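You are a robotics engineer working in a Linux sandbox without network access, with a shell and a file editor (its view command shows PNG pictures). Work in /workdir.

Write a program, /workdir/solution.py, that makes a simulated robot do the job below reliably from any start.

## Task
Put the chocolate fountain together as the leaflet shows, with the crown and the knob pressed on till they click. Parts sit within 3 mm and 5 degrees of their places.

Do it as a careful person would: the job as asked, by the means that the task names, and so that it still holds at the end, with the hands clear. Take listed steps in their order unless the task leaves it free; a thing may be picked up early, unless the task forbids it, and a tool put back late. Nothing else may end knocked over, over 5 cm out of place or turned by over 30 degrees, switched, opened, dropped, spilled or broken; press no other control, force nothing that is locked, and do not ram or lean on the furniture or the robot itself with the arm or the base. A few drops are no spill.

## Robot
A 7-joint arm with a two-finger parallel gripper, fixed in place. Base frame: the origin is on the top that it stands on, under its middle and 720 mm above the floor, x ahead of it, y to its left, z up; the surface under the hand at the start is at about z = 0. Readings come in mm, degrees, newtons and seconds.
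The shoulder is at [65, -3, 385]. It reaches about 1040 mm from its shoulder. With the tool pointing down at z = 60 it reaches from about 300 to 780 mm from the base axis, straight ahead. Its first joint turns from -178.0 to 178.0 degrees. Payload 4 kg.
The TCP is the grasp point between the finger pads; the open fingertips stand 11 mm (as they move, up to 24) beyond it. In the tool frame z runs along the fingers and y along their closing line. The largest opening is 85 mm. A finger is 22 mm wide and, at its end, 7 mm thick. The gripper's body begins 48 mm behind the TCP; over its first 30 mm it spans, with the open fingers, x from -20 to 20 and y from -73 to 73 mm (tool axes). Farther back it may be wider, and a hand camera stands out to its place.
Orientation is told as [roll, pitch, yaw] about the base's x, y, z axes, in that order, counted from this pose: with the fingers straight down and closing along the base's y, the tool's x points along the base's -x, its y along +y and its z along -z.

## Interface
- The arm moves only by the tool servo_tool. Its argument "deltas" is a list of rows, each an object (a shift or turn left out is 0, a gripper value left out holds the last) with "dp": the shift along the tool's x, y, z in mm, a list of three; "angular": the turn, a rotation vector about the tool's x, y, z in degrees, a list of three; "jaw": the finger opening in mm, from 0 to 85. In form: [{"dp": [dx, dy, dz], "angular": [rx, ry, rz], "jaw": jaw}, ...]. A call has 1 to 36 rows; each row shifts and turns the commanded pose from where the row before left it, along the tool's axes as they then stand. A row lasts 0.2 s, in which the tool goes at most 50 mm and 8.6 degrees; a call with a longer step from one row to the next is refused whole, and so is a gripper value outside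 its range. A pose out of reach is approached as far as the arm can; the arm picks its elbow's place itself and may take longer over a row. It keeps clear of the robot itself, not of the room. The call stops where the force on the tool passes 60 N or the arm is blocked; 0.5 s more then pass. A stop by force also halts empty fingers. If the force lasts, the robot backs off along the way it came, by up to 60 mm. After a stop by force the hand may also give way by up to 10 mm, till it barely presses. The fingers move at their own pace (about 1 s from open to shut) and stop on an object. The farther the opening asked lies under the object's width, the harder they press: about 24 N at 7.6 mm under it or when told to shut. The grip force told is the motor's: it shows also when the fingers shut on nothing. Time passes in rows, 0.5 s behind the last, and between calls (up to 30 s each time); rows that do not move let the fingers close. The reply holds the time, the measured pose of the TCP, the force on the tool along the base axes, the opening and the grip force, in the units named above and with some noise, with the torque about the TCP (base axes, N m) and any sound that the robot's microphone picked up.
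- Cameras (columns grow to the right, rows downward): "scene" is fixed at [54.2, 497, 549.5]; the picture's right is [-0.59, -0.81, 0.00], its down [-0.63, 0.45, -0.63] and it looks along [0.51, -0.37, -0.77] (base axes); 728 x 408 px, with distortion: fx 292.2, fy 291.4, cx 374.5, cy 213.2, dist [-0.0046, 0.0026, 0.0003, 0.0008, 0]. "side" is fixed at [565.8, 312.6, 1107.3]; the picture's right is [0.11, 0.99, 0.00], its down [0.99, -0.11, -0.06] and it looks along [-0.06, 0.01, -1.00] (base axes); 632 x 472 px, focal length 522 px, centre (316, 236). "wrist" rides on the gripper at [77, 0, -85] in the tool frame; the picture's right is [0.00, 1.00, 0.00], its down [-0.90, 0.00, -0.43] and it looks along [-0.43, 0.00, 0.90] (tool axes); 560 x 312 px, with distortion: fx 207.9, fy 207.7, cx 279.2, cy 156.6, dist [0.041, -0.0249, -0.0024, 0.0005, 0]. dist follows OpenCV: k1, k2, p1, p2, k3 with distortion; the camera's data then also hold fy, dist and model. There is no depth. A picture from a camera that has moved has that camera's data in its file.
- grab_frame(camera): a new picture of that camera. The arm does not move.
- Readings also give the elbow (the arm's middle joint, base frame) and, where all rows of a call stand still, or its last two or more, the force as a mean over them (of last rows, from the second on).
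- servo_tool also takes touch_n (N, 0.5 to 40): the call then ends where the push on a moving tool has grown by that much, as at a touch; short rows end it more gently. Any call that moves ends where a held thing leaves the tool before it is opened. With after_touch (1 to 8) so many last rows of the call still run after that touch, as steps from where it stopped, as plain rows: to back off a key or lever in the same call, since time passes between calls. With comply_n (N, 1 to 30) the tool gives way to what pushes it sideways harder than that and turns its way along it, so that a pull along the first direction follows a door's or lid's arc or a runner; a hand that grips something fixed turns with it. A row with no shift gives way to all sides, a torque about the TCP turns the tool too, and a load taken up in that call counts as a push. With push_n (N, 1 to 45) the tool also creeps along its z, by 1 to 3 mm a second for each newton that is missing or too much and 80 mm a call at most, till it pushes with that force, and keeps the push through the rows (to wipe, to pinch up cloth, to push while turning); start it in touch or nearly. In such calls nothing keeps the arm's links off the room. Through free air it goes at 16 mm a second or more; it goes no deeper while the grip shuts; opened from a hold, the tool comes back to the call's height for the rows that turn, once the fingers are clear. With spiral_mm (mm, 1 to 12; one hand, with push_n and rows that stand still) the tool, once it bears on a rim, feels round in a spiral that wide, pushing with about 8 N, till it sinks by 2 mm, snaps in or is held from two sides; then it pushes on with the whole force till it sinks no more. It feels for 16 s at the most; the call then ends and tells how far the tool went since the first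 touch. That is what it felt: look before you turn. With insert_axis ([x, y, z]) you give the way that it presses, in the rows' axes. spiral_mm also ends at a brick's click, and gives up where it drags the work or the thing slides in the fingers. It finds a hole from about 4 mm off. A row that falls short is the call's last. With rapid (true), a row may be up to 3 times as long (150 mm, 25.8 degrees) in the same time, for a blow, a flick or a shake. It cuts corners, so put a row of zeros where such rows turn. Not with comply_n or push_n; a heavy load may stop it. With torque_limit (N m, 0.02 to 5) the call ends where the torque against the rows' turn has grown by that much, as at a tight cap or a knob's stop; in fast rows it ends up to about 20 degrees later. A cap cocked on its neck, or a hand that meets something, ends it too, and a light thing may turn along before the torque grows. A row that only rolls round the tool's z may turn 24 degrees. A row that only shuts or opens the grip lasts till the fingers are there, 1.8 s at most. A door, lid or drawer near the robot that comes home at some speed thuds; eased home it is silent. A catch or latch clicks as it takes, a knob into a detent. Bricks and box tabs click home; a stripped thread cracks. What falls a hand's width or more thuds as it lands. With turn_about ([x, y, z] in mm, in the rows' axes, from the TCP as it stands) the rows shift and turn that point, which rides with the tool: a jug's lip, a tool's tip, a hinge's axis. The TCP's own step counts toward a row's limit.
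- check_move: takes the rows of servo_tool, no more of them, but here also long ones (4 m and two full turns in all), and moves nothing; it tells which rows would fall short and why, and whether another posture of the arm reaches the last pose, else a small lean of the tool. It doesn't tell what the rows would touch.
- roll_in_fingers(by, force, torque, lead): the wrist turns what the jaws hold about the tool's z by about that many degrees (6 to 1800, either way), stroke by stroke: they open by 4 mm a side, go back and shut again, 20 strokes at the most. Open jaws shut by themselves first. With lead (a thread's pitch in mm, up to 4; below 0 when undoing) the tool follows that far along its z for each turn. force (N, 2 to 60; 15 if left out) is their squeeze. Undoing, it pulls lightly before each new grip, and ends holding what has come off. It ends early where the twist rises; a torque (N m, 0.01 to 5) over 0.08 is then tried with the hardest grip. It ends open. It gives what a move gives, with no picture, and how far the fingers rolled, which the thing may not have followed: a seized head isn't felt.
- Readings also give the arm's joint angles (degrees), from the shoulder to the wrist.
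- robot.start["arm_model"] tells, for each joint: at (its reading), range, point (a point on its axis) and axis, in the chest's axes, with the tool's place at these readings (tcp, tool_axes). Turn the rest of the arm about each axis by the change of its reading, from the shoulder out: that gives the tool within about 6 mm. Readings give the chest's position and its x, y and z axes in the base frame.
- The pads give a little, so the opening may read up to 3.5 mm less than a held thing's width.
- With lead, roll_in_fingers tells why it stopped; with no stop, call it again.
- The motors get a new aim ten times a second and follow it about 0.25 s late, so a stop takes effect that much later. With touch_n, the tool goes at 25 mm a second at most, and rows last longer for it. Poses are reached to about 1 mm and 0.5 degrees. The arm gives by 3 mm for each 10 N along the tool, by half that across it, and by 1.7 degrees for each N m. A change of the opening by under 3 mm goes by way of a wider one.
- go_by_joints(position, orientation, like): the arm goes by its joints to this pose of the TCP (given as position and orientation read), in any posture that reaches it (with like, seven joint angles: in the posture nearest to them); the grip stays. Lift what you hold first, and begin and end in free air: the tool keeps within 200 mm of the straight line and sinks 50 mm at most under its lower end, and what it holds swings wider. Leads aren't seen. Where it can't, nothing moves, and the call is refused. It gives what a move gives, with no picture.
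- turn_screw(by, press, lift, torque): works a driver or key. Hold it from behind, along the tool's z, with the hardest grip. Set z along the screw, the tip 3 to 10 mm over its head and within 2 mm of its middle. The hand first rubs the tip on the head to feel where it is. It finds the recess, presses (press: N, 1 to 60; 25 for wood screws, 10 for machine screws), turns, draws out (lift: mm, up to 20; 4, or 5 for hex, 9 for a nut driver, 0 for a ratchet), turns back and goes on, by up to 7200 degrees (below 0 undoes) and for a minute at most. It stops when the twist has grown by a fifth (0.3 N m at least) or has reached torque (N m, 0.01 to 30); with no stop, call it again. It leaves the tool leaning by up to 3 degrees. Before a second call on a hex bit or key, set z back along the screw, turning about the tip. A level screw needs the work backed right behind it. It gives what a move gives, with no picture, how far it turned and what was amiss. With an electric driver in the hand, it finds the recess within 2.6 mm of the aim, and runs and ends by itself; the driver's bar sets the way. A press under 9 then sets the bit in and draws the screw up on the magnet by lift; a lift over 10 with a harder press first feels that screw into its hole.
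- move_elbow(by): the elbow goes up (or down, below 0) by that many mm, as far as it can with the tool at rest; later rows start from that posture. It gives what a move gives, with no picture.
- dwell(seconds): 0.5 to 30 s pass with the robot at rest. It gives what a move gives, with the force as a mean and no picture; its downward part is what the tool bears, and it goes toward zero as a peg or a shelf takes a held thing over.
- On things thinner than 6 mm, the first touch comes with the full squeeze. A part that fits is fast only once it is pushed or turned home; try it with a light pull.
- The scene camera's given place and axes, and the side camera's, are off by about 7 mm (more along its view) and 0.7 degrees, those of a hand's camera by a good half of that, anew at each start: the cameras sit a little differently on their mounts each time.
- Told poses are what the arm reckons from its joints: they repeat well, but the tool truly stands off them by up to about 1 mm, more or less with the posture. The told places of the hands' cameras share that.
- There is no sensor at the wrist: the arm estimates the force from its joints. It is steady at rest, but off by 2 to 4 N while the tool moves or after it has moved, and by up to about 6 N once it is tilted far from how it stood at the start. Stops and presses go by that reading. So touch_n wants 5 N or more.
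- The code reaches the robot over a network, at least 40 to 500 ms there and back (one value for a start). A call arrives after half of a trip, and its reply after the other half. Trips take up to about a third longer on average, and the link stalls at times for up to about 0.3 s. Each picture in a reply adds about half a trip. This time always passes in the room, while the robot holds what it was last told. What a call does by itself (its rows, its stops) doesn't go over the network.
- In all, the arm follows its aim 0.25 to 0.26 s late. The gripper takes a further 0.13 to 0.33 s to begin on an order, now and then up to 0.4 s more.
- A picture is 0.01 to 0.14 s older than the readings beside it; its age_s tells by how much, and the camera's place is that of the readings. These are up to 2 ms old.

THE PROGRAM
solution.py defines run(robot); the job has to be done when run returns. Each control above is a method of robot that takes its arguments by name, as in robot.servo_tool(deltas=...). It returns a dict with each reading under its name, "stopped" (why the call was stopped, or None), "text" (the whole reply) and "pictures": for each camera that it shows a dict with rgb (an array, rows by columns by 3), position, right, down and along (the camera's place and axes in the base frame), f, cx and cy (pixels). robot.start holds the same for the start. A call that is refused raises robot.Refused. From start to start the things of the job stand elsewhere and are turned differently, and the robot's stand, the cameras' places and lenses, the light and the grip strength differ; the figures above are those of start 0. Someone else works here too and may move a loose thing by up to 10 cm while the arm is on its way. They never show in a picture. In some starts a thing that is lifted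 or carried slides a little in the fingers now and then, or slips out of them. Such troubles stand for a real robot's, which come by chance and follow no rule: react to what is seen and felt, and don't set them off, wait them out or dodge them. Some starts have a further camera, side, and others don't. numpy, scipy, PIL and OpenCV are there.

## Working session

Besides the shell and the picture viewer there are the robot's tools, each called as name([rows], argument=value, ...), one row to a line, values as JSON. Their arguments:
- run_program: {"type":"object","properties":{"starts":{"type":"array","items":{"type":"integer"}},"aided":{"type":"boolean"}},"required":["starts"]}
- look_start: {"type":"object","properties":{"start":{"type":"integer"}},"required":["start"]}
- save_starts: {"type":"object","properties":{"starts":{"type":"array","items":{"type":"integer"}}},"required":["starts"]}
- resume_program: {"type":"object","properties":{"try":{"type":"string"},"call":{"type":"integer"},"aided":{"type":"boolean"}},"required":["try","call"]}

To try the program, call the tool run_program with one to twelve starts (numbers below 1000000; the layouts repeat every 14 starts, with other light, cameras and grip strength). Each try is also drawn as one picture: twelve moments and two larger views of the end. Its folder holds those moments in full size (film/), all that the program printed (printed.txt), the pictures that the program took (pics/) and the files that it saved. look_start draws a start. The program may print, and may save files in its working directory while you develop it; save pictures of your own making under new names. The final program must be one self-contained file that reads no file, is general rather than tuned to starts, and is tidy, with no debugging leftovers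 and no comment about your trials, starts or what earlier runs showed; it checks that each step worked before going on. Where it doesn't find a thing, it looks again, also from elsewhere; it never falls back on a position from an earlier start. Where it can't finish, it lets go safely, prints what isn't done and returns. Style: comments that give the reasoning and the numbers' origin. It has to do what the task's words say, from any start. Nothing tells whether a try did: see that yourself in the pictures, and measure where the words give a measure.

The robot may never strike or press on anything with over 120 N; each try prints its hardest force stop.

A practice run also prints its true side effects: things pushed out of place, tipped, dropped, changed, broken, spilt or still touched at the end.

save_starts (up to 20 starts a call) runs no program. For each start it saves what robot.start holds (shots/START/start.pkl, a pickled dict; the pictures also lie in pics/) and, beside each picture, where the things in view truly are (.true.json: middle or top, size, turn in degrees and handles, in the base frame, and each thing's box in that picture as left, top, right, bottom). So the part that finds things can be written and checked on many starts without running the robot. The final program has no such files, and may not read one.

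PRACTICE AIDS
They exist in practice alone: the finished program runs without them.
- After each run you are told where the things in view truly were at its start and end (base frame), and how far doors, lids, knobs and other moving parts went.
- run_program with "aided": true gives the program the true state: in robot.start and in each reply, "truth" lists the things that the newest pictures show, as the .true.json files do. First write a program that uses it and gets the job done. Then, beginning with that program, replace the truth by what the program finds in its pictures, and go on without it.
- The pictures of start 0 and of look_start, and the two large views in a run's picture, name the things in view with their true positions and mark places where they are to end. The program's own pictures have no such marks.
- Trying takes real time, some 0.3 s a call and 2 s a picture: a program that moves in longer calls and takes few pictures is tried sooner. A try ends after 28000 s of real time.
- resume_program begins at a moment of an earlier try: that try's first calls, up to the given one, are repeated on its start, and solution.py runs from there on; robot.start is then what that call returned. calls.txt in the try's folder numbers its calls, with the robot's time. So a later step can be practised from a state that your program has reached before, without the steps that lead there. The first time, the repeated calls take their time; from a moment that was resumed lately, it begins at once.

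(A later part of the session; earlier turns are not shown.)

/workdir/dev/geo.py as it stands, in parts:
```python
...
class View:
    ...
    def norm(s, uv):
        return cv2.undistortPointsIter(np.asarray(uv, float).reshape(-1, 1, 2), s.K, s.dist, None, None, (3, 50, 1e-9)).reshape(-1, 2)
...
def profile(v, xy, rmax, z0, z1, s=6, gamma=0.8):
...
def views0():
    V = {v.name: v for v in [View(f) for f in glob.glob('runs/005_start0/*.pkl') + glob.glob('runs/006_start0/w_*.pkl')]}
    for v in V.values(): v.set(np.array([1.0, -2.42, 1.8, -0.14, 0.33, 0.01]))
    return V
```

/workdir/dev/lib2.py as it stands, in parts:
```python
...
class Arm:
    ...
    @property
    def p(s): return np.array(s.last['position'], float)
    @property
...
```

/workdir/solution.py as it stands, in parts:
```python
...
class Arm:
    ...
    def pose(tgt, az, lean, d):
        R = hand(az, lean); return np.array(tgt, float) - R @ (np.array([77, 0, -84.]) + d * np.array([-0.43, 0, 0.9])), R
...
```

View /workdir/v/a.png

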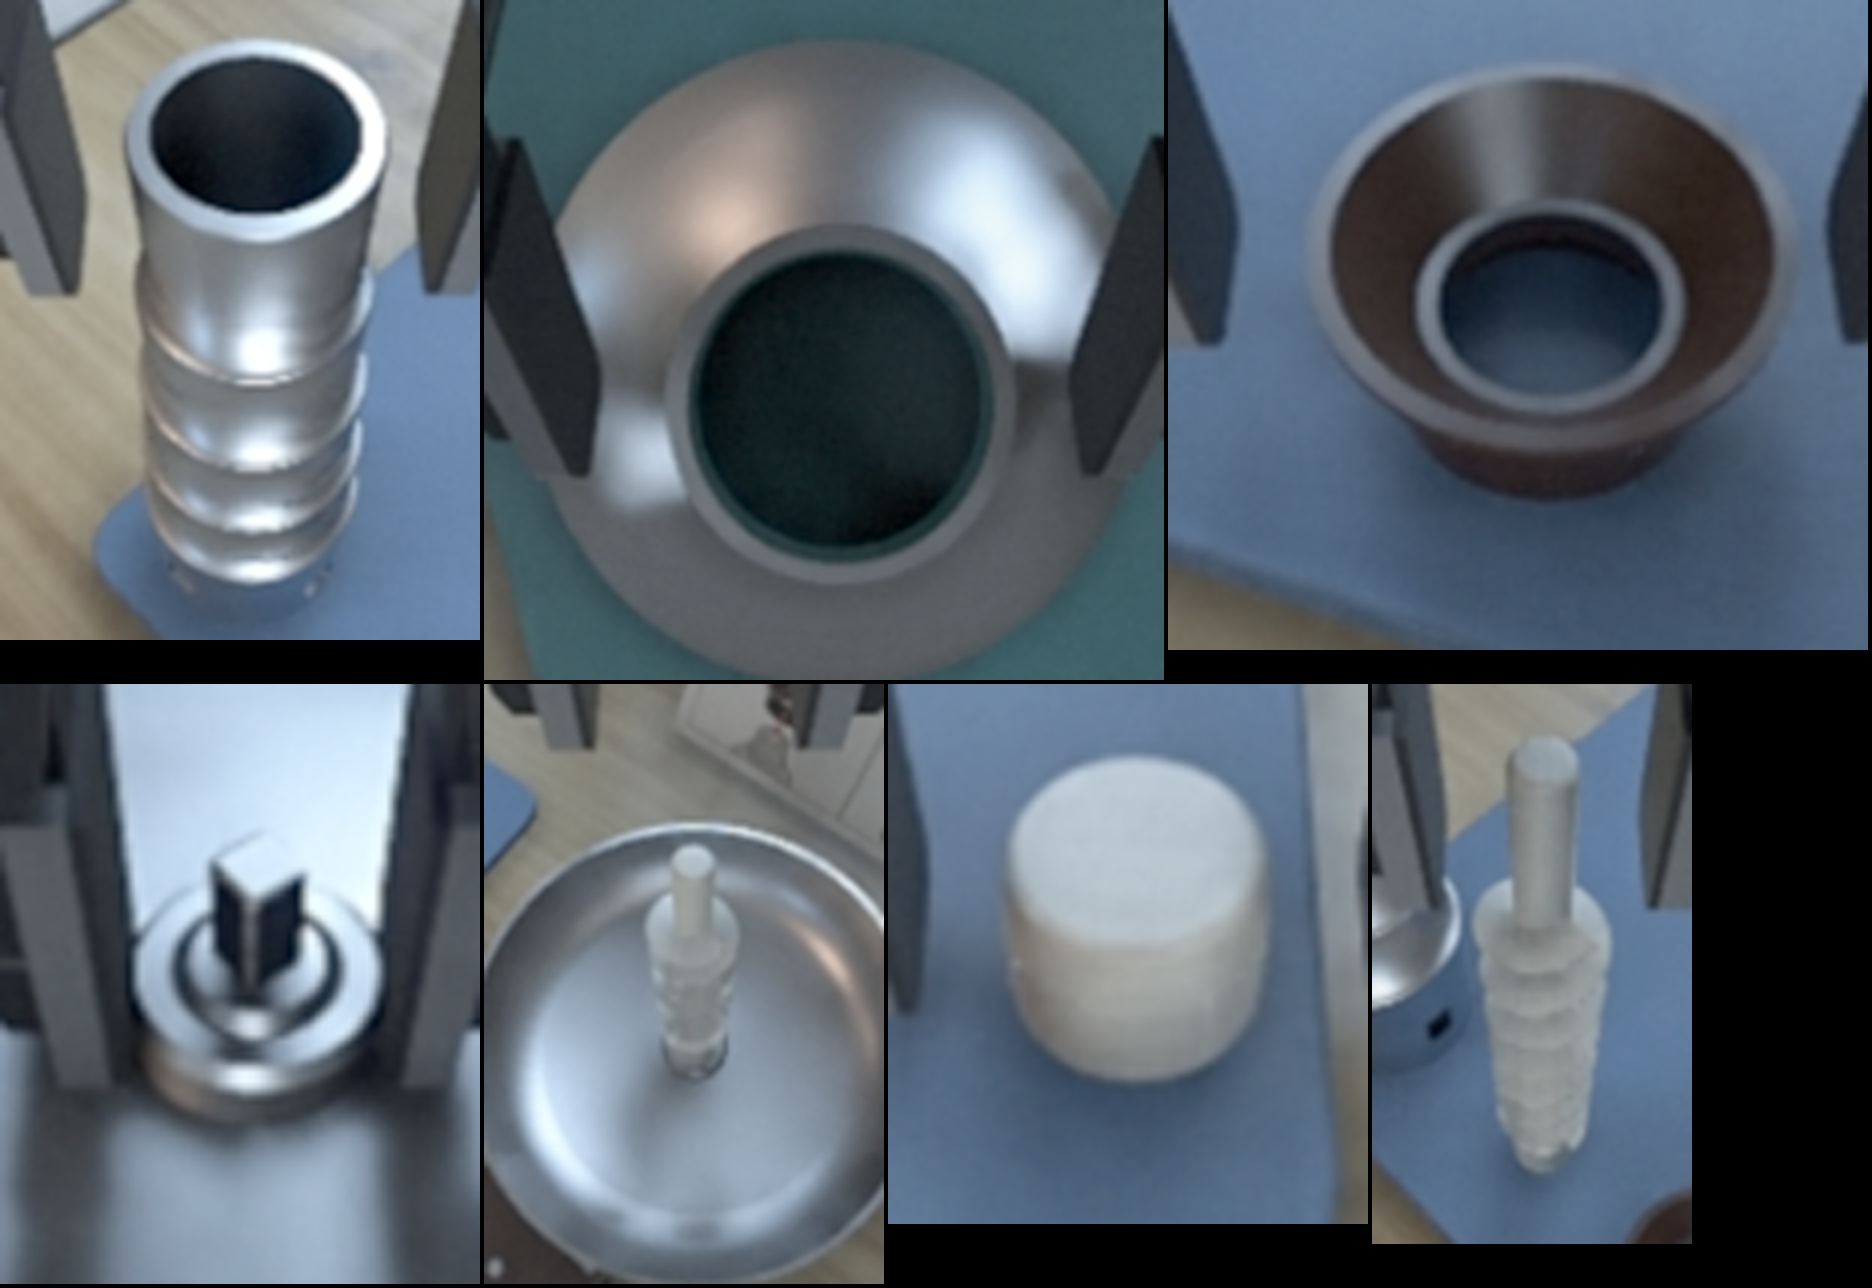

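```bash
mkdir -p /workdir/src; cd /workdir; cat > src/p1_geom.py <<'E'
import cv2
import numpy as np
from scipy.spatial.transform import Rotation

UP = np.array([0.0, 0.0, 1.0])


class Pose:
    """A place p and the axes R (as columns) of a frame."""

    def __init__(self, p, R=np.eye(3)):
        self.p, self.R = np.array(p, float), np.array(R, float)

    def __call__(self, points):
        return np.asarray(points, float) @ self.R.T + self.p

    def __mul__(self, other):
        return Pose(self(other.p), self.R @ other.R)

    def inverse(self):
        return Pose(-self.p @ self.R, self.R.T)

    def shifted(self, by):
        return Pose(self.p + by, self.R)

    def turned(self, by, about=None):
        """Turned by a rotation vector (degrees, outer axes) about a point, or about its own place."""
        about = self.p if about is None else about
        return Pose(about + turn(by) @ (self.p - about), turn(by) @ self.R)

    @property
    def axis(self):
        return self.R[:, 2]


def turn(vector):
    return Rotation.from_rotvec(np.array(vector, float), degrees=True).as_matrix()


def turn_between(a, b):
    """The shortest turn (rotation vector, degrees) that brings the unit vector a onto b."""
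    normal = np.cross(a, b)
    return normal * angle_between(a, b) / max(np.linalg.norm(normal), 1e-9)


def angle_between(a, b):
    return np.degrees(np.arctan2(np.linalg.norm(np.cross(a, b)), a @ b))


def heading(azimuth):
    return np.array([np.cos(np.radians(azimuth)), np.sin(np.radians(azimuth)), 0.0])


def azimuth_of(vector):
    return np.degrees(np.arctan2(vector[1], vector[0]))


def wrap(angle, period=360):
    return (angle + period / 2) % period - period / 2


def flat_distance(a, b):
    return np.linalg.norm((np.asarray(a) - b)[..., :2], axis=-1)


def fingertip(width):
    """How far the fingertips stand beyond the TCP: they swing on 57 mm links, from 11 (open) to 24."""
    return 24 - 57 + np.sqrt(57 ** 2 - (width / 2 - 6) ** 2)


def finger_blocks(width):
    """Corner points (tool frame) of convex blocks that enclose the fingers and the palm."""
    y, z = width / 2, fingertip(width)
    outlines = [(11, [(y, z), (y + 7.5, z), (y + 14, z - 38), (y, z - 38)]),
                (19.5, [(y + 1, z - 42), (y + 10, z - 37), (y + 20, z - 48), (22, -80), (6, -74)]),
                (13, [(y + 2, z - 38), (y + 14, z - 38), (y + 32, z - 48), (70, -85), (20, -85)]),
                (30, [(0, -63), (30, -63), (30, -90), (0, -90)])]
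    return [np.array([(a * half, side * y, z) for y, z in outline for a in (-1, 1)])
            for half, outline in outlines for side in (-1, 1)]
E
cat > src/p3_vision.py <<'E'


class Picture:
    """One picture of the wrist camera; `mount` is that camera's error on the hand (3 shifts, 3 turns)."""

    def __init__(self, data, tool, width, mount):
        self.tool, self.width = tool, width
        u, _, vt = np.linalg.svd(np.array([data['right'], data['down'], data['along']], float).T)
        self.told = Pose(data['position'], u @ vt)
        self.focal = np.array([data['f'], data.get('fy', data['f'])])
        self.centre = np.array([data['cx'], data['cy']])
        self.dist = np.array(data.get('dist', np.zeros(5)), float)
        # On a logarithmic scale an edge counts the same in bright and in dim light.
        rgb = cv2.GaussianBlur(data['rgb'].astype(np.float32), (0, 0), 0.6)
        self.rgb = rgb / np.median(rgb)
        self.tone = np.log(self.rgb + 0.3)
        self.set_mount(mount)

    def set_mount(self, mount):
        self.camera = self.told * Pose(mount[:3], turn(mount[3:]))
        self.free = np.zeros(self.rgb.shape[:2], np.uint8)
        self.free[4:-4, 4:-4] = 1
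        for block in finger_blocks(self.width):
            hull = cv2.convexHull(self.project(self.tool(block), distort=False).astype(np.int32))
            cv2.fillConvexPoly(self.free, hull, 0)
        self.free = cv2.erode(self.free, np.ones((5, 5), np.uint8))

    def project(self, points, camera=None, distort=True):
        q = (camera or self.camera).inverse()(points)
        xy = q[..., :2] / np.maximum(q[..., 2:], 1.0)
        if distort:
            k1, k2, p1, p2, k3 = self.dist
            x, y = xy[..., 0], xy[..., 1]
            r2 = np.minimum(x * x + y * y, 2.6)  # the lens model holds only out to the picture's corners
            gain = 1 + r2 * (k1 + r2 * (k2 + r2 * k3))
            near = r2 < 2.6
            xy = np.stack([x * gain + near * (2 * p1 * x * y + p2 * (r2 + 2 * x * x)),
                           y * gain + near * (2 * p2 * x * y + p1 * (r2 + 2 * y * y))], -1)
        return np.clip(xy * self.focal + self.centre, -3000, 3000)

    def sample(self, layer, uv, mode=cv2.INTER_LINEAR):
        uv = np.asarray(uv, np.float32)
        rows = uv.reshape(len(uv), -1, 2)
        return cv2.remap(layer, rows, None, mode).reshape(uv.shape[:-1] + layer.shape[2:])

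    def shows(self, uv):
        return self.sample(self.free, uv, cv2.INTER_NEAREST) > 0


class Shape:
    """A part that is round about its z axis, with the origin in the middle of its underside.

    section: (radius, height) corners of its cut, which hides what lies behind it.
    rings: (radius, height) of the circles that show as edges.
    sides: pairs of such corners; the cone between them shows as a silhouette.
    """

    def __init__(self, section, rings, sides=()):
        self.section = np.array(section, float)
        self.section[:, 1] += 1e-3 * np.arange(len(section))  # so that no face is exactly flat
        self.rings, self.sides = rings, sides
        self.radius, self.height = np.max(section, axis=0)

    def hides(self, points, eye):
        """Which points (own frame) lie behind the part: each ray to the eye is cut with each cone."""
        ray = eye - points
        ray /= np.linalg.norm(ray, axis=1, keepdims=True)
        (r0, z0), (r1, z1) = self.section[:-1].T, self.section[1:].T
        slope = (r1 - r0) / (z1 - z0)
        at, grow = r0 + slope * (points[:, 2:] - z0), slope * ray[:, 2:]
        a = np.sum(ray[:, :2] ** 2, 1)[:, None] - grow ** 2
        b = np.sum(ray[:, :2] * points[:, :2], 1)[:, None] - at * grow
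        c = np.sum(points[:, :2] ** 2, 1)[:, None] - at ** 2
        hidden = np.zeros(len(points), bool)
        with np.errstate(all='ignore'):
            for sign in (-1, 1):
                t = (-b + sign * np.sqrt(b * b - a * c)) / a
                along = (points[:, 2:] + t * ray[:, 2:] - z0) / (z1 - z0)
                hidden |= np.any((t > 1.5) & (along >= 0) & (along <= 1), axis=1)
        return hidden

    def edges(self, eye):
        """Points on the edges as seen from the eye (own frame), their directions, and which edge each is on."""
        spacing = np.linalg.norm(eye - UP * self.height / 2) / 70  # about 3 pixels
        points, tangents = [], []
        for r, z in self.rings:
            a = np.linspace(0, 2 * np.pi, int(np.clip(2 * np.pi * r / spacing, 16, 90)), endpoint=False)
            points.append(np.c_[r * np.cos(a), r * np.sin(a), z + 0 * a])
            tangents.append(np.c_[-np.sin(a), np.cos(a), 0 * a])
        for (r0, z0), (r1, z1) in self.sides:
            # The rays graze the cone where its radius, continued to the eye's height, is the eye's foot.
            graze = (r0 + (r1 - r0) * (eye[2] - z0) / (z1 - z0)) / max(np.hypot(eye[0], eye[1]), 1e-6)
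            line = np.zeros((0, 6))
            for sign in (-1, 1) if abs(graze) < 0.95 else ():
                out = heading(azimuth_of(eye) + sign * np.degrees(np.arccos(graze)))
                a, b = r0 * out + z0 * UP, r1 * out + z1 * UP
                seen = np.linalg.norm(np.cross(b - a, eye - a)) / np.linalg.norm(eye - a)
                s = np.linspace(0, 1, int(seen / spacing) + 3)[1:-1, None]
                line = np.r_[line, np.c_[a + s * (b - a), 0 * s + (b - a) / np.linalg.norm(b - a)]]
            points.append(line[:, :3])
            tangents.append(line[:, 3:])
        label = np.repeat(np.arange(len(points)), [len(p) for p in points])
        return np.concatenate(points), np.concatenate(tangents), label


class Trace:
    """A part's visible edge points in one picture, and the picture's edges along the normal of each."""

    STEP = 0.5  # pixels

    def __init__(self, shape, pose, picture, reach, others=()):
        self.picture = picture
        points, tangents, label = shape.edges(pose.inverse()(picture.camera.p))
        uv = picture.project(pose(points))
        along = picture.project(pose(points + 0.1 * tangents)) - uv
        seen = picture.shows(uv)
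        self.share = seen.mean()
        for body, at in [(shape, pose), *others]:
            seen &= ~body.hides(at.inverse()(pose(points)), at.inverse()(picture.camera.p))
        along = along[seen] / np.maximum(np.linalg.norm(along[seen], axis=1, keepdims=True), 1e-9)
        self.points, self.label, self.uv = points[seen], label[seen], uv[seen]
        self.normal = along[:, ::-1] * [1, -1]
        self.offsets = np.arange(-np.ceil(reach) - 2, np.ceil(reach) + 2.1, self.STEP)
        self.strength = np.zeros((len(self.uv), len(self.offsets)))
        if len(self.uv):
            grid = (self.uv[:, None, None] + self.offsets[:, None, None] * self.normal[:, None, None]
                    + np.array([-1.5, 0, 1.5])[:, None] * along[:, None, None])
            tone = picture.sample(picture.tone, grid)
            across = np.linalg.norm(np.gradient(tone.mean(2), self.STEP, axis=1), axis=2)
            lengthwise = np.linalg.norm(tone[:, :, 2] - tone[:, :, 0], axis=2) / 3
            self.strength = across * picture.shows(grid[:, :, 1])
            # An edge counts as far as it stands out from the grain and runs the right way.
            self.merit = self.strength ** 2 / (self.strength ** 2 + (3 * lengthwise) ** 2 + 0.05 ** 2)
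            self.peak = np.zeros_like(self.strength, bool)
            s = self.strength
            self.peak[:, 1:-1] = (s[:, 1:-1] > s[:, :-2]) & (s[:, 1:-1] >= s[:, 2:]) & (s[:, :-2] * s[:, 2:] > 0)
        else:
            self.merit, self.peak = self.strength, self.strength > 0

    def shift(self, pose, camera=None):
        """How far (pixels) each point lies along its normal when the part has this pose."""
        return np.sum((self.picture.project(pose(self.points), camera) - self.uv) * self.normal, 1)

    def match(self, shift, spread):
        """For each point the best edge near its shifted place: the edge's offset and its merit."""
        score = self.peak * self.merit * np.exp(-0.5 * ((self.offsets - shift[:, None]) / spread) ** 2)
        rows, k = np.arange(len(score)), np.clip(score.argmax(1), 1, len(self.offsets) - 2)
        a, b, c = (self.strength[rows, k + d] for d in (-1, 0, 1))
        fine = np.clip(0.5 * (c - a) / np.maximum(2 * b - a - c, 1e-9), -0.5, 0.5)
        return self.offsets[k] + fine * self.STEP, self.merit[rows, k] * (score[rows, k] > 0.003)
E
cat > dev/dv.py <<'E'
import pickle, glob, sys, os
for _f in sorted(glob.glob('/workdir/src/p[1-4]*.py')): exec(compile(open(_f).read(), _f, 'exec'))
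E0 = np.array([1.0,-2.42,1.8,-0.14,0.33,0.01])
def load(f, mount=np.zeros(6), w=None):
    d = pickle.load(open(f, 'rb'))
    pic = d['pic']
    if 'p' in d and 'R' in d: tool = Pose(d['p'], d['R'])
    else:
        M = np.array([pic['right'], pic['down'], pic['along']]).T
        Mt = np.array([[0,1,0],[-0.9,0,-0.43],[-0.43,0,0.9]]).T; Mt/=np.linalg.norm(Mt,axis=0)
        R = M@Mt.T; tool = Pose(pic['position']-R@[76.7,-0.2,-83.7], R)
    P = Picture(pic, tool, w or d.get('w') or 85, mount); P.raw = pic['rgb']; P.truth = {t['name']: t for t in d.get('truth') or []}; P.name = f.split('/')[-1][:-4]
    return P
def show(P, traces=(), s=3, crop=None, mask=True, g=0.7, poses=None):
    im = cv2.resize((255*(P.raw[:,:,::-1]/255.)**g).astype(np.uint8), None, fx=s, fy=s, interpolation=cv2.INTER_CUBIC)
    if mask:
        m = cv2.resize(P.free, None, fx=s, fy=s, interpolation=cv2.INTER_NEAREST)
        cs,_ = cv2.findContours(m, cv2.RETR_LIST, cv2.CHAIN_APPROX_SIMPLE); cv2.drawContours(im, cs, -1, (0,200,255), 1)
    for t in traces:
        if not len(t.uv): continue
        off, m = t.match(np.zeros(len(t.uv)), 1.0)
        for (u,v),o,mm in zip(t.uv,off,m):
            cv2.circle(im, (int(((u+.5)*s-.5)*16), int(((v+.5)*s-.5)*16)), 20, (0,255,0) if mm>0.3 and abs(o)<0.8 else (0,0,255), -1, cv2.LINE_AA, 4)
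    if crop == 'auto' and any(len(t.uv) for t in traces):
        uv = np.concatenate([t.uv for t in traces]); a = np.maximum(uv.min(0)-10,0).astype(int); b = (uv.max(0)+10).astype(int)
        im = im[a[1]*s:b[1]*s, a[0]*s:b[0]*s]
    im = im[::-1, ::-1].copy(); cv2.putText(im, P.name, (4,14), 0, 0.5, (0,255,255), 1)
    return im
def hcat(ims):
    h = max(i.shape[0] for i in ims); return np.hstack([np.pad(i, ((0, h - i.shape[0]), (0, 4), (0, 0))) for i in ims])
def vcat(ims):
    w = max(i.shape[1] for i in ims); return np.vstack([np.pad(i, ((0, 4), (0, w - i.shape[1]), (0, 0))) for i in ims])
def sheet(ims, out, W=1900):
    rows=[]; cur=[]
    for i in ims:
        if cur and sum(c.shape[1]+4 for c in cur)+i.shape[1] > W: rows.append(hcat(cur)); cur=[]
        cur.append(i)
    rows.append(hcat(cur)); cv2.imwrite(out, vcat(rows))
E
cat > dev/t3.py <<'E'
exec(open('dev/dv.py').read())
R='runs/007_start0/'
ims=[show(load(R+n+'.pkl',E0),s=1,g=0.5) for n in ('s0','t0_pre','t0_up','tower_up','auger_up','basin_pre')]
sheet([cv2.resize(i,None,fx=1.65,fy=1.65) for i in ims],'v/a.png')
E
python3 dev/t3.py
```

```text
(no output)
```

View /workdir/v/a.png

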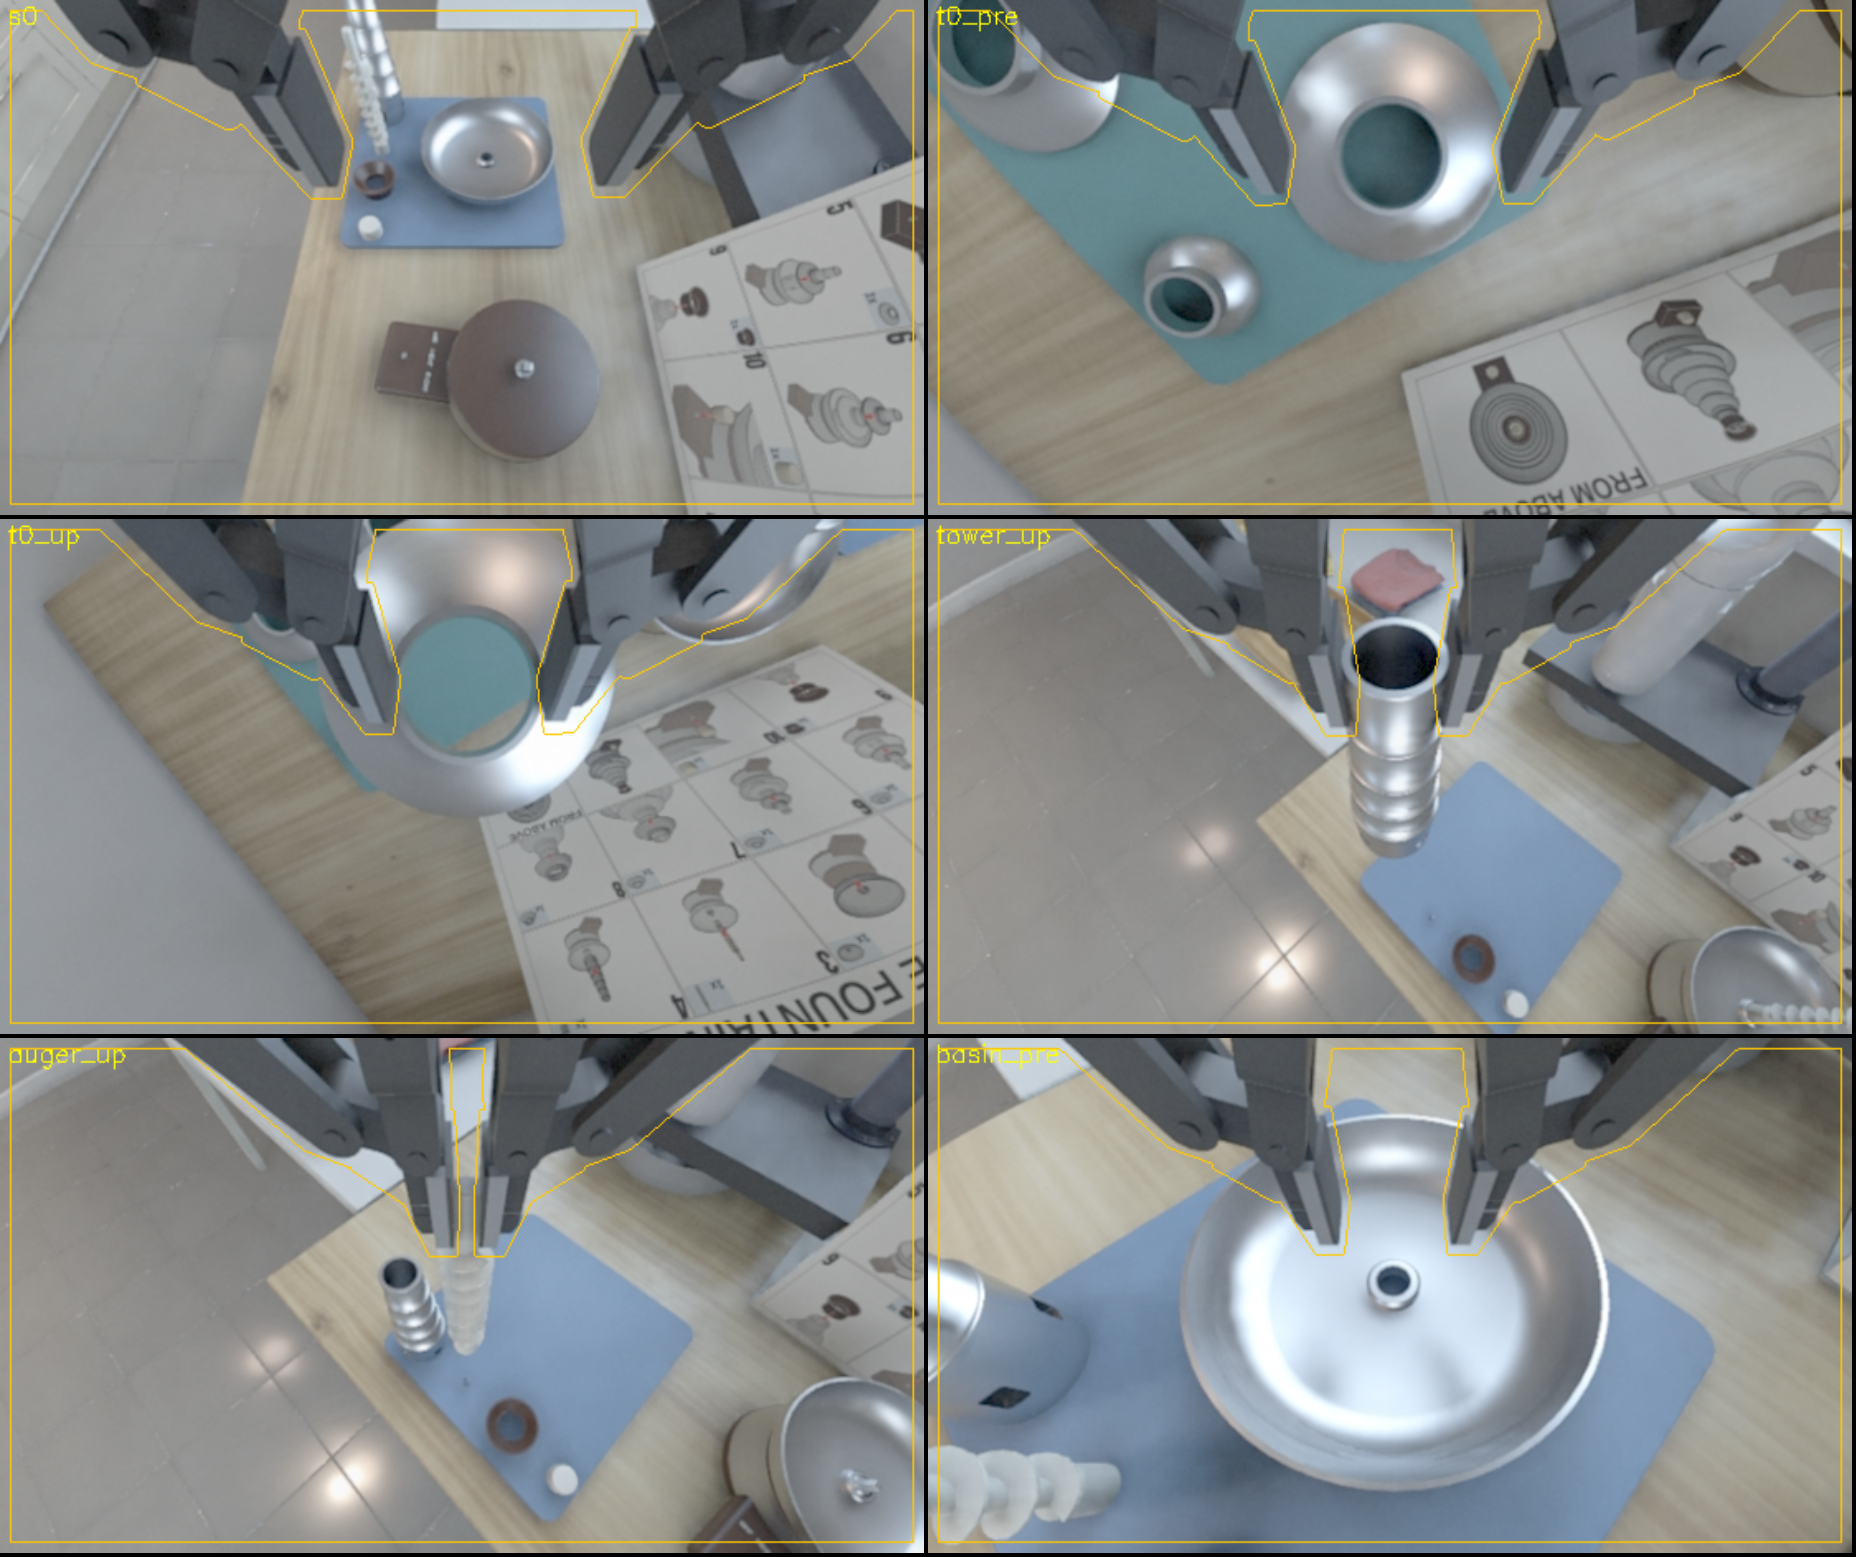

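```bash
cd /workdir; cat > dev/t4.py <<'E'
import sys; sys.path.insert(0,'dev')
from geo import *
import json
V=views0()
T={t['name']:t for t in json.load(open(glob.glob('shots/0/pics/*side.true.json')[0]))['things']}
for k,t in T.items(): print(k,t.get('centre'),t.get('yaw'))
c=lambda n: np.array(T[n]['centre'][:2],float)
ya=np.radians(T['chocolate fountain base']['yaw']-90); S=c('chocolate fountain base')-32*np.array([np.cos(ya),np.sin(ya)])
cv2.imwrite('v/a.png',vcat([hcat([profile(V['w_c7'],S,85,-5,95,5),profile(V['w_m6'],c('fountain basin'),100,0,60,5)]),
 hcat([profile(V['top2'],c('fountain tower'),35,0,185,4),profile(V['top2'],c('fountain auger'),25,0,185,4),profile(V['w_m4'],c('fountain auger'),25,0,185,4),vcat([profile(V['w_t5'],c('smallest fountain tier'),45,0,45,8),profile(V['w_m5'],c('fountain crown'),35,0,45,8)]),profile(V['w_m5'],c('control knob'),20,0,40,10)])]))
E
python3 dev/t4.py
```

```text
chocolate fountain base [380.0, 332.0, 43.0] 81.0
fountain basin [370.0, 55.0, 27.0] 90.0
fountain auger [515.0, 33.0, 92.0] 90.0
fountain tower [515.0, -38.0, 92.0] 90.0
largest fountain tier [345.0, 573.0, 22.0] 97.0
large fountain tier [474.0, 718.0, 22.0] 97.0
small fountain tier [491.0, 581.0, 22.0] 97.0
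smallest fountain tier [324.0, 712.0, 22.0] 97.0
fountain crown [515.0, 98.0, 21.0] 90.0
control knob [515.0, 165.0, 19.0] 90.0
leaflet [106.0, 423.0, 133.0] 88.0
teal drying board [408.0, 641.0, 5.0] 97.0
```

View /workdir/v/a.png

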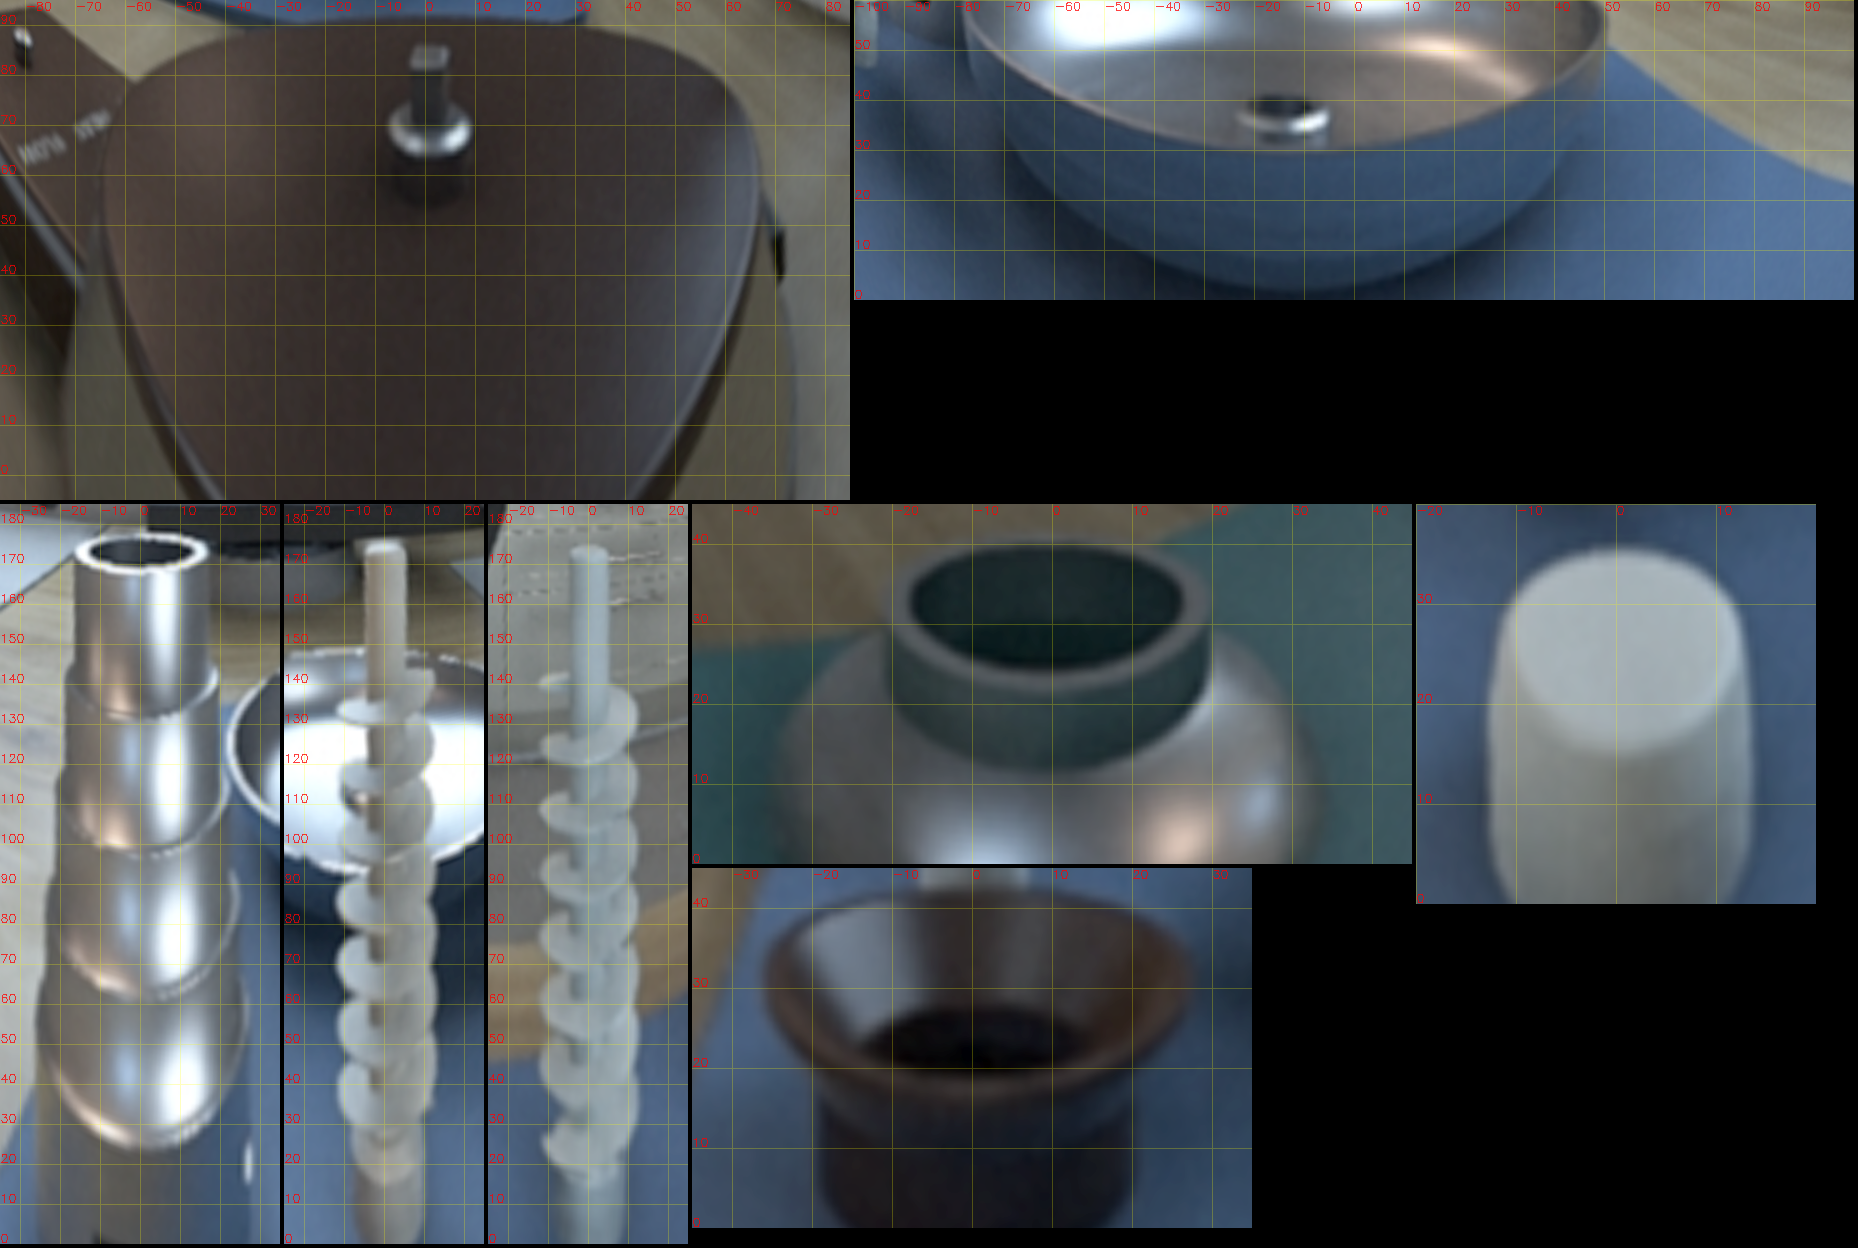

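```bash
cd /workdir; cat > src/p4_fit.py <<'E'


def freedom(shift, tilt=(0, 0, 0), axes=np.eye(3)):
    """The ways a pose may be off, as rows of shift (mm) and turn (degrees), each one standard deviation."""
    rows = np.diag([*shift, *tilt]).astype(float) @ np.kron(np.eye(2), axes.T)
    return rows[np.any(rows != 0, axis=1)]


class Fit:
    """The pose near a guess at which a shape's edges lie on the edges of the pictures.

    quality is the share of the visible outline that lies on an edge, count the number of its points.
    """

    def __init__(self, shape, guess, pictures, ways, others=(), pivot=None):
        pivot = guess.p if pivot is None else pivot

        def place(q):
            return guess.turned(q @ ways[:, 3:], pivot).shifted(q @ ways[:, :3])

        def trace(q, reach):
            traces = [Trace(shape, place(q), picture, reach, others) for picture in pictures]
            traces = [t for t in traces if len(t.uv) >= 5]
            return traces, [np.stack([t.shift(place(q + d)) for d in np.eye(len(q)) * 0.02], 1) / 0.02 for t in traces]

        q = np.zeros(len(ways))
        self.pose, self.quality, self.count, self.traces = guess, 0.0, 0, []
        traces, slopes = trace(q, 0)
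        if not traces:
            return
        # Reflections make false edges, so the pose is first sought among random tries, in narrowing rounds.
        spread = max(np.percentile(np.linalg.norm(s, axis=1), 80) for s in slopes)
        tries = np.random.default_rng(0).normal(size=(min(60 * 3 ** (len(q) - 1), 2000), len(q)))
        tries[0], scale = 0, 1.0
        while scale * spread > 0.6:
            traces, slopes = trace(q, min(2.5 * scale * spread + 1, 30))
            score = -1.0 * np.sum((q + scale * tries) ** 2, 1)
            for t, slope in zip(traces, slopes):
                width = max(0.2 * scale * spread, 0.7)
                blur = np.exp(-0.5 * ((t.offsets - t.offsets[:, None]) / width) ** 2)
                merit = np.max((t.merit * t.peak)[:, :, None] * blur, axis=1)
                k = np.rint((scale * tries @ slope.T - t.offsets[0]) / t.STEP).astype(int)
                score += merit[np.arange(len(merit)), np.clip(k, 0, len(t.offsets) - 1)].sum(1)
            q, scale = q + scale * tries[score.argmax()], scale * 0.45
        # Then by least squares on the nearest edges, with less and less weight for those that stay off.
        for tolerance in (1.2, 0.8, 0.6, 0.5):
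            traces, slopes = trace(q, 2)
            normal, pull = np.eye(len(q)), -q
            for t, slope in zip(traces, slopes):
                offset, merit = t.match(np.zeros(len(slope)), 1.5 * tolerance)
                weight = merit / (1 + (offset / tolerance) ** 2) ** 2 / EDGE_NOISE ** 2
                normal, pull = normal + slope.T * weight @ slope, pull + slope.T @ (weight * offset)
            q = q + np.linalg.solve(normal, pull)
        self.pose = place(q)
        self.traces, _ = trace(q, 2)
        if self.traces:
            offset, merit = np.concatenate([t.match(np.zeros(len(t.uv)), 0.8) for t in self.traces], 1)
            self.quality, self.count = np.mean(merit * np.exp(-0.5 * (offset / 0.7) ** 2)), len(merit)


EDGE_NOISE = 0.8  # pixels; more than a single edge scatters, because neighbouring points err alike


def tier(rim, collar):
    bore = collar - 3
    return Shape([(rim, 0), (0.35 * collar + 0.65 * rim, 9), (collar, 16), (collar, 25), (bore, 25), (bore, 16)],
                 [(rim, 0.5), (collar, 25), (bore, 25)])


SHAPES = {
    'base': Shape([(74, 0), (74, 6), (71, 8), (68, 52), (66, 60), (7.7, 60), (7.7, 70), (4, 71), (4, 85), (0, 85)],
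                  [(66, 60), (7.5, 70)]),
    'basin': Shape([(8.5, 0), (62, 0), (76, 12), (86.5, 36), (84, 36), (74, 14), (60, 4), (12.5, 4), (12.5, 9), (8.5, 9), (8.5, 0)],
                   [(86.5, 35.5), (84, 36), (12.5, 9), (8.5, 9)]),
    'auger': Shape([(0, 0), (8.5, 0), (8.5, 16), (11, 18), (11, 128), (5, 130), (5, 166), (0, 166)],
                   [(4.6, 165.5), (8.5, 0)], [((5, 136), (5, 165)), ((11.5, 20), (11.5, 126)), ((8.5, 0), (8.5, 14))]),
    'tower': Shape([(14, 0), (27, 0), (27, 49), (24.5, 51), (24.5, 77), (22, 79), (22, 105), (19.5, 107), (19.5, 133), (17, 135), (17, 165), (14, 165), (14, 0)],
                   [(17, 165), (14, 165), (19.5, 133), (22, 105), (24.5, 77), (27, 49), (27, 0)],
                   [((17, 135), (17, 165)), ((19.5, 107), (19.5, 133)), ((22, 79), (22, 105)), ((24.5, 51), (24.5, 77)), ((27, 0), (27, 49))]),
    'largest tier': tier(62, 28.5), 'large tier': tier(53, 26), 'small tier': tier(44, 23.5), 'smallest tier': tier(35, 21),
    'crown': Shape([(17.5, 0), (20, 0), (20, 12), (27, 24), (24.5, 24), (17, 12), (14, 12), (14, 8), (17.5, 8), (17.5, 0)],
                   [(27, 24), (24.5, 24), (17, 12), (14, 12), (20, 0)], [((20, 0), (20, 12))]),
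    'knob': Shape([(0, 0), (13, 0), (13, 12), (11.7, 19), (0, 19)], [(11.7, 19), (13, 0)], [((13, 0), (13, 12))]),
}
E
cat >> dev/dv.py <<'E'
TN = {'base':'chocolate fountain base','basin':'fountain basin','auger':'fountain auger','tower':'fountain tower','largest tier':'largest fountain tier','large tier':'large fountain tier','small tier':'small fountain tier','smallest tier':'smallest fountain tier','crown':'fountain crown','knob':'control knob'}
def truth_pose(P, n):
    t = P.truth.get(TN[n])
    if not t: return None
    c = np.array(t['centre'], float); c[2] = t['foot_top_z'][0]
    if n == 'base': c -= 32*heading(t['yaw']-90)
    return Pose(c)
E
cat > dev/t5.py <<'E'
exec(open('dev/dv.py').read())
import time
R='runs/007_start0/'
ims=[]
for n,k in [('basin','basin'),('auger','auger'),('tower','tower'),('largest tier','t0'),('smallest tier','t3'),('crown','crown'),('knob','knob')]:
  for suf in ('pre','at'):
    P=load(R+f'{k}_{suf}.pkl',E0); T=truth_pose(P,n); t=time.time()
    f=Fit(SHAPES[n],T.shifted([3,-2,0]),[P],freedom((3,3,3)))
    print(n,suf,(f.pose.p-T.p).round(2),round(f.quality,2),f.count,round(time.time()-t,2))
    ims.append(show(P,f.traces,s=2 if n=='basin' else 3,crop='auto',mask=False))
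sheet(ims,'v/a.png')
E
python3 dev/t5.py
```

```text
basin pre [-0.29 -0.61 -1.23] 0.62 197 0.02
basin at [-0.48 -0.59 -1.4 ] 0.52 179 0.04
auger pre [0.53 1.18 0.89] 0.6 47 0.01
auger at [ 1.01  0.87 -0.24] 0.54 64 0.01
tower pre [-0.55 -0.29 -2.4 ] 0.52 213 0.02
tower at [-0.55 -0.27 -1.87] 0.54 280 0.03
largest tier pre [ 0.7   0.82 -2.77] 0.41 199 0.02
largest tier at [-0.23  0.86 -4.84] 0.54 218 0.02
smallest tier pre [-1.04  0.67 -4.95] 0.43 169 0.01
smallest tier at [-0.91  0.35 -4.9 ] 0.46 199 0.02
crown pre [-1.24  0.09 -3.28] 0.6 219 0.02
crown at [-1.04 -0.21 -1.9 ] 0.6 303 0.03
knob pre [ 0.39  0.12 -0.01] 0.8 51 0.01
knob at [-0.58 -0.   -1.58] 0.77 69 0.01
```

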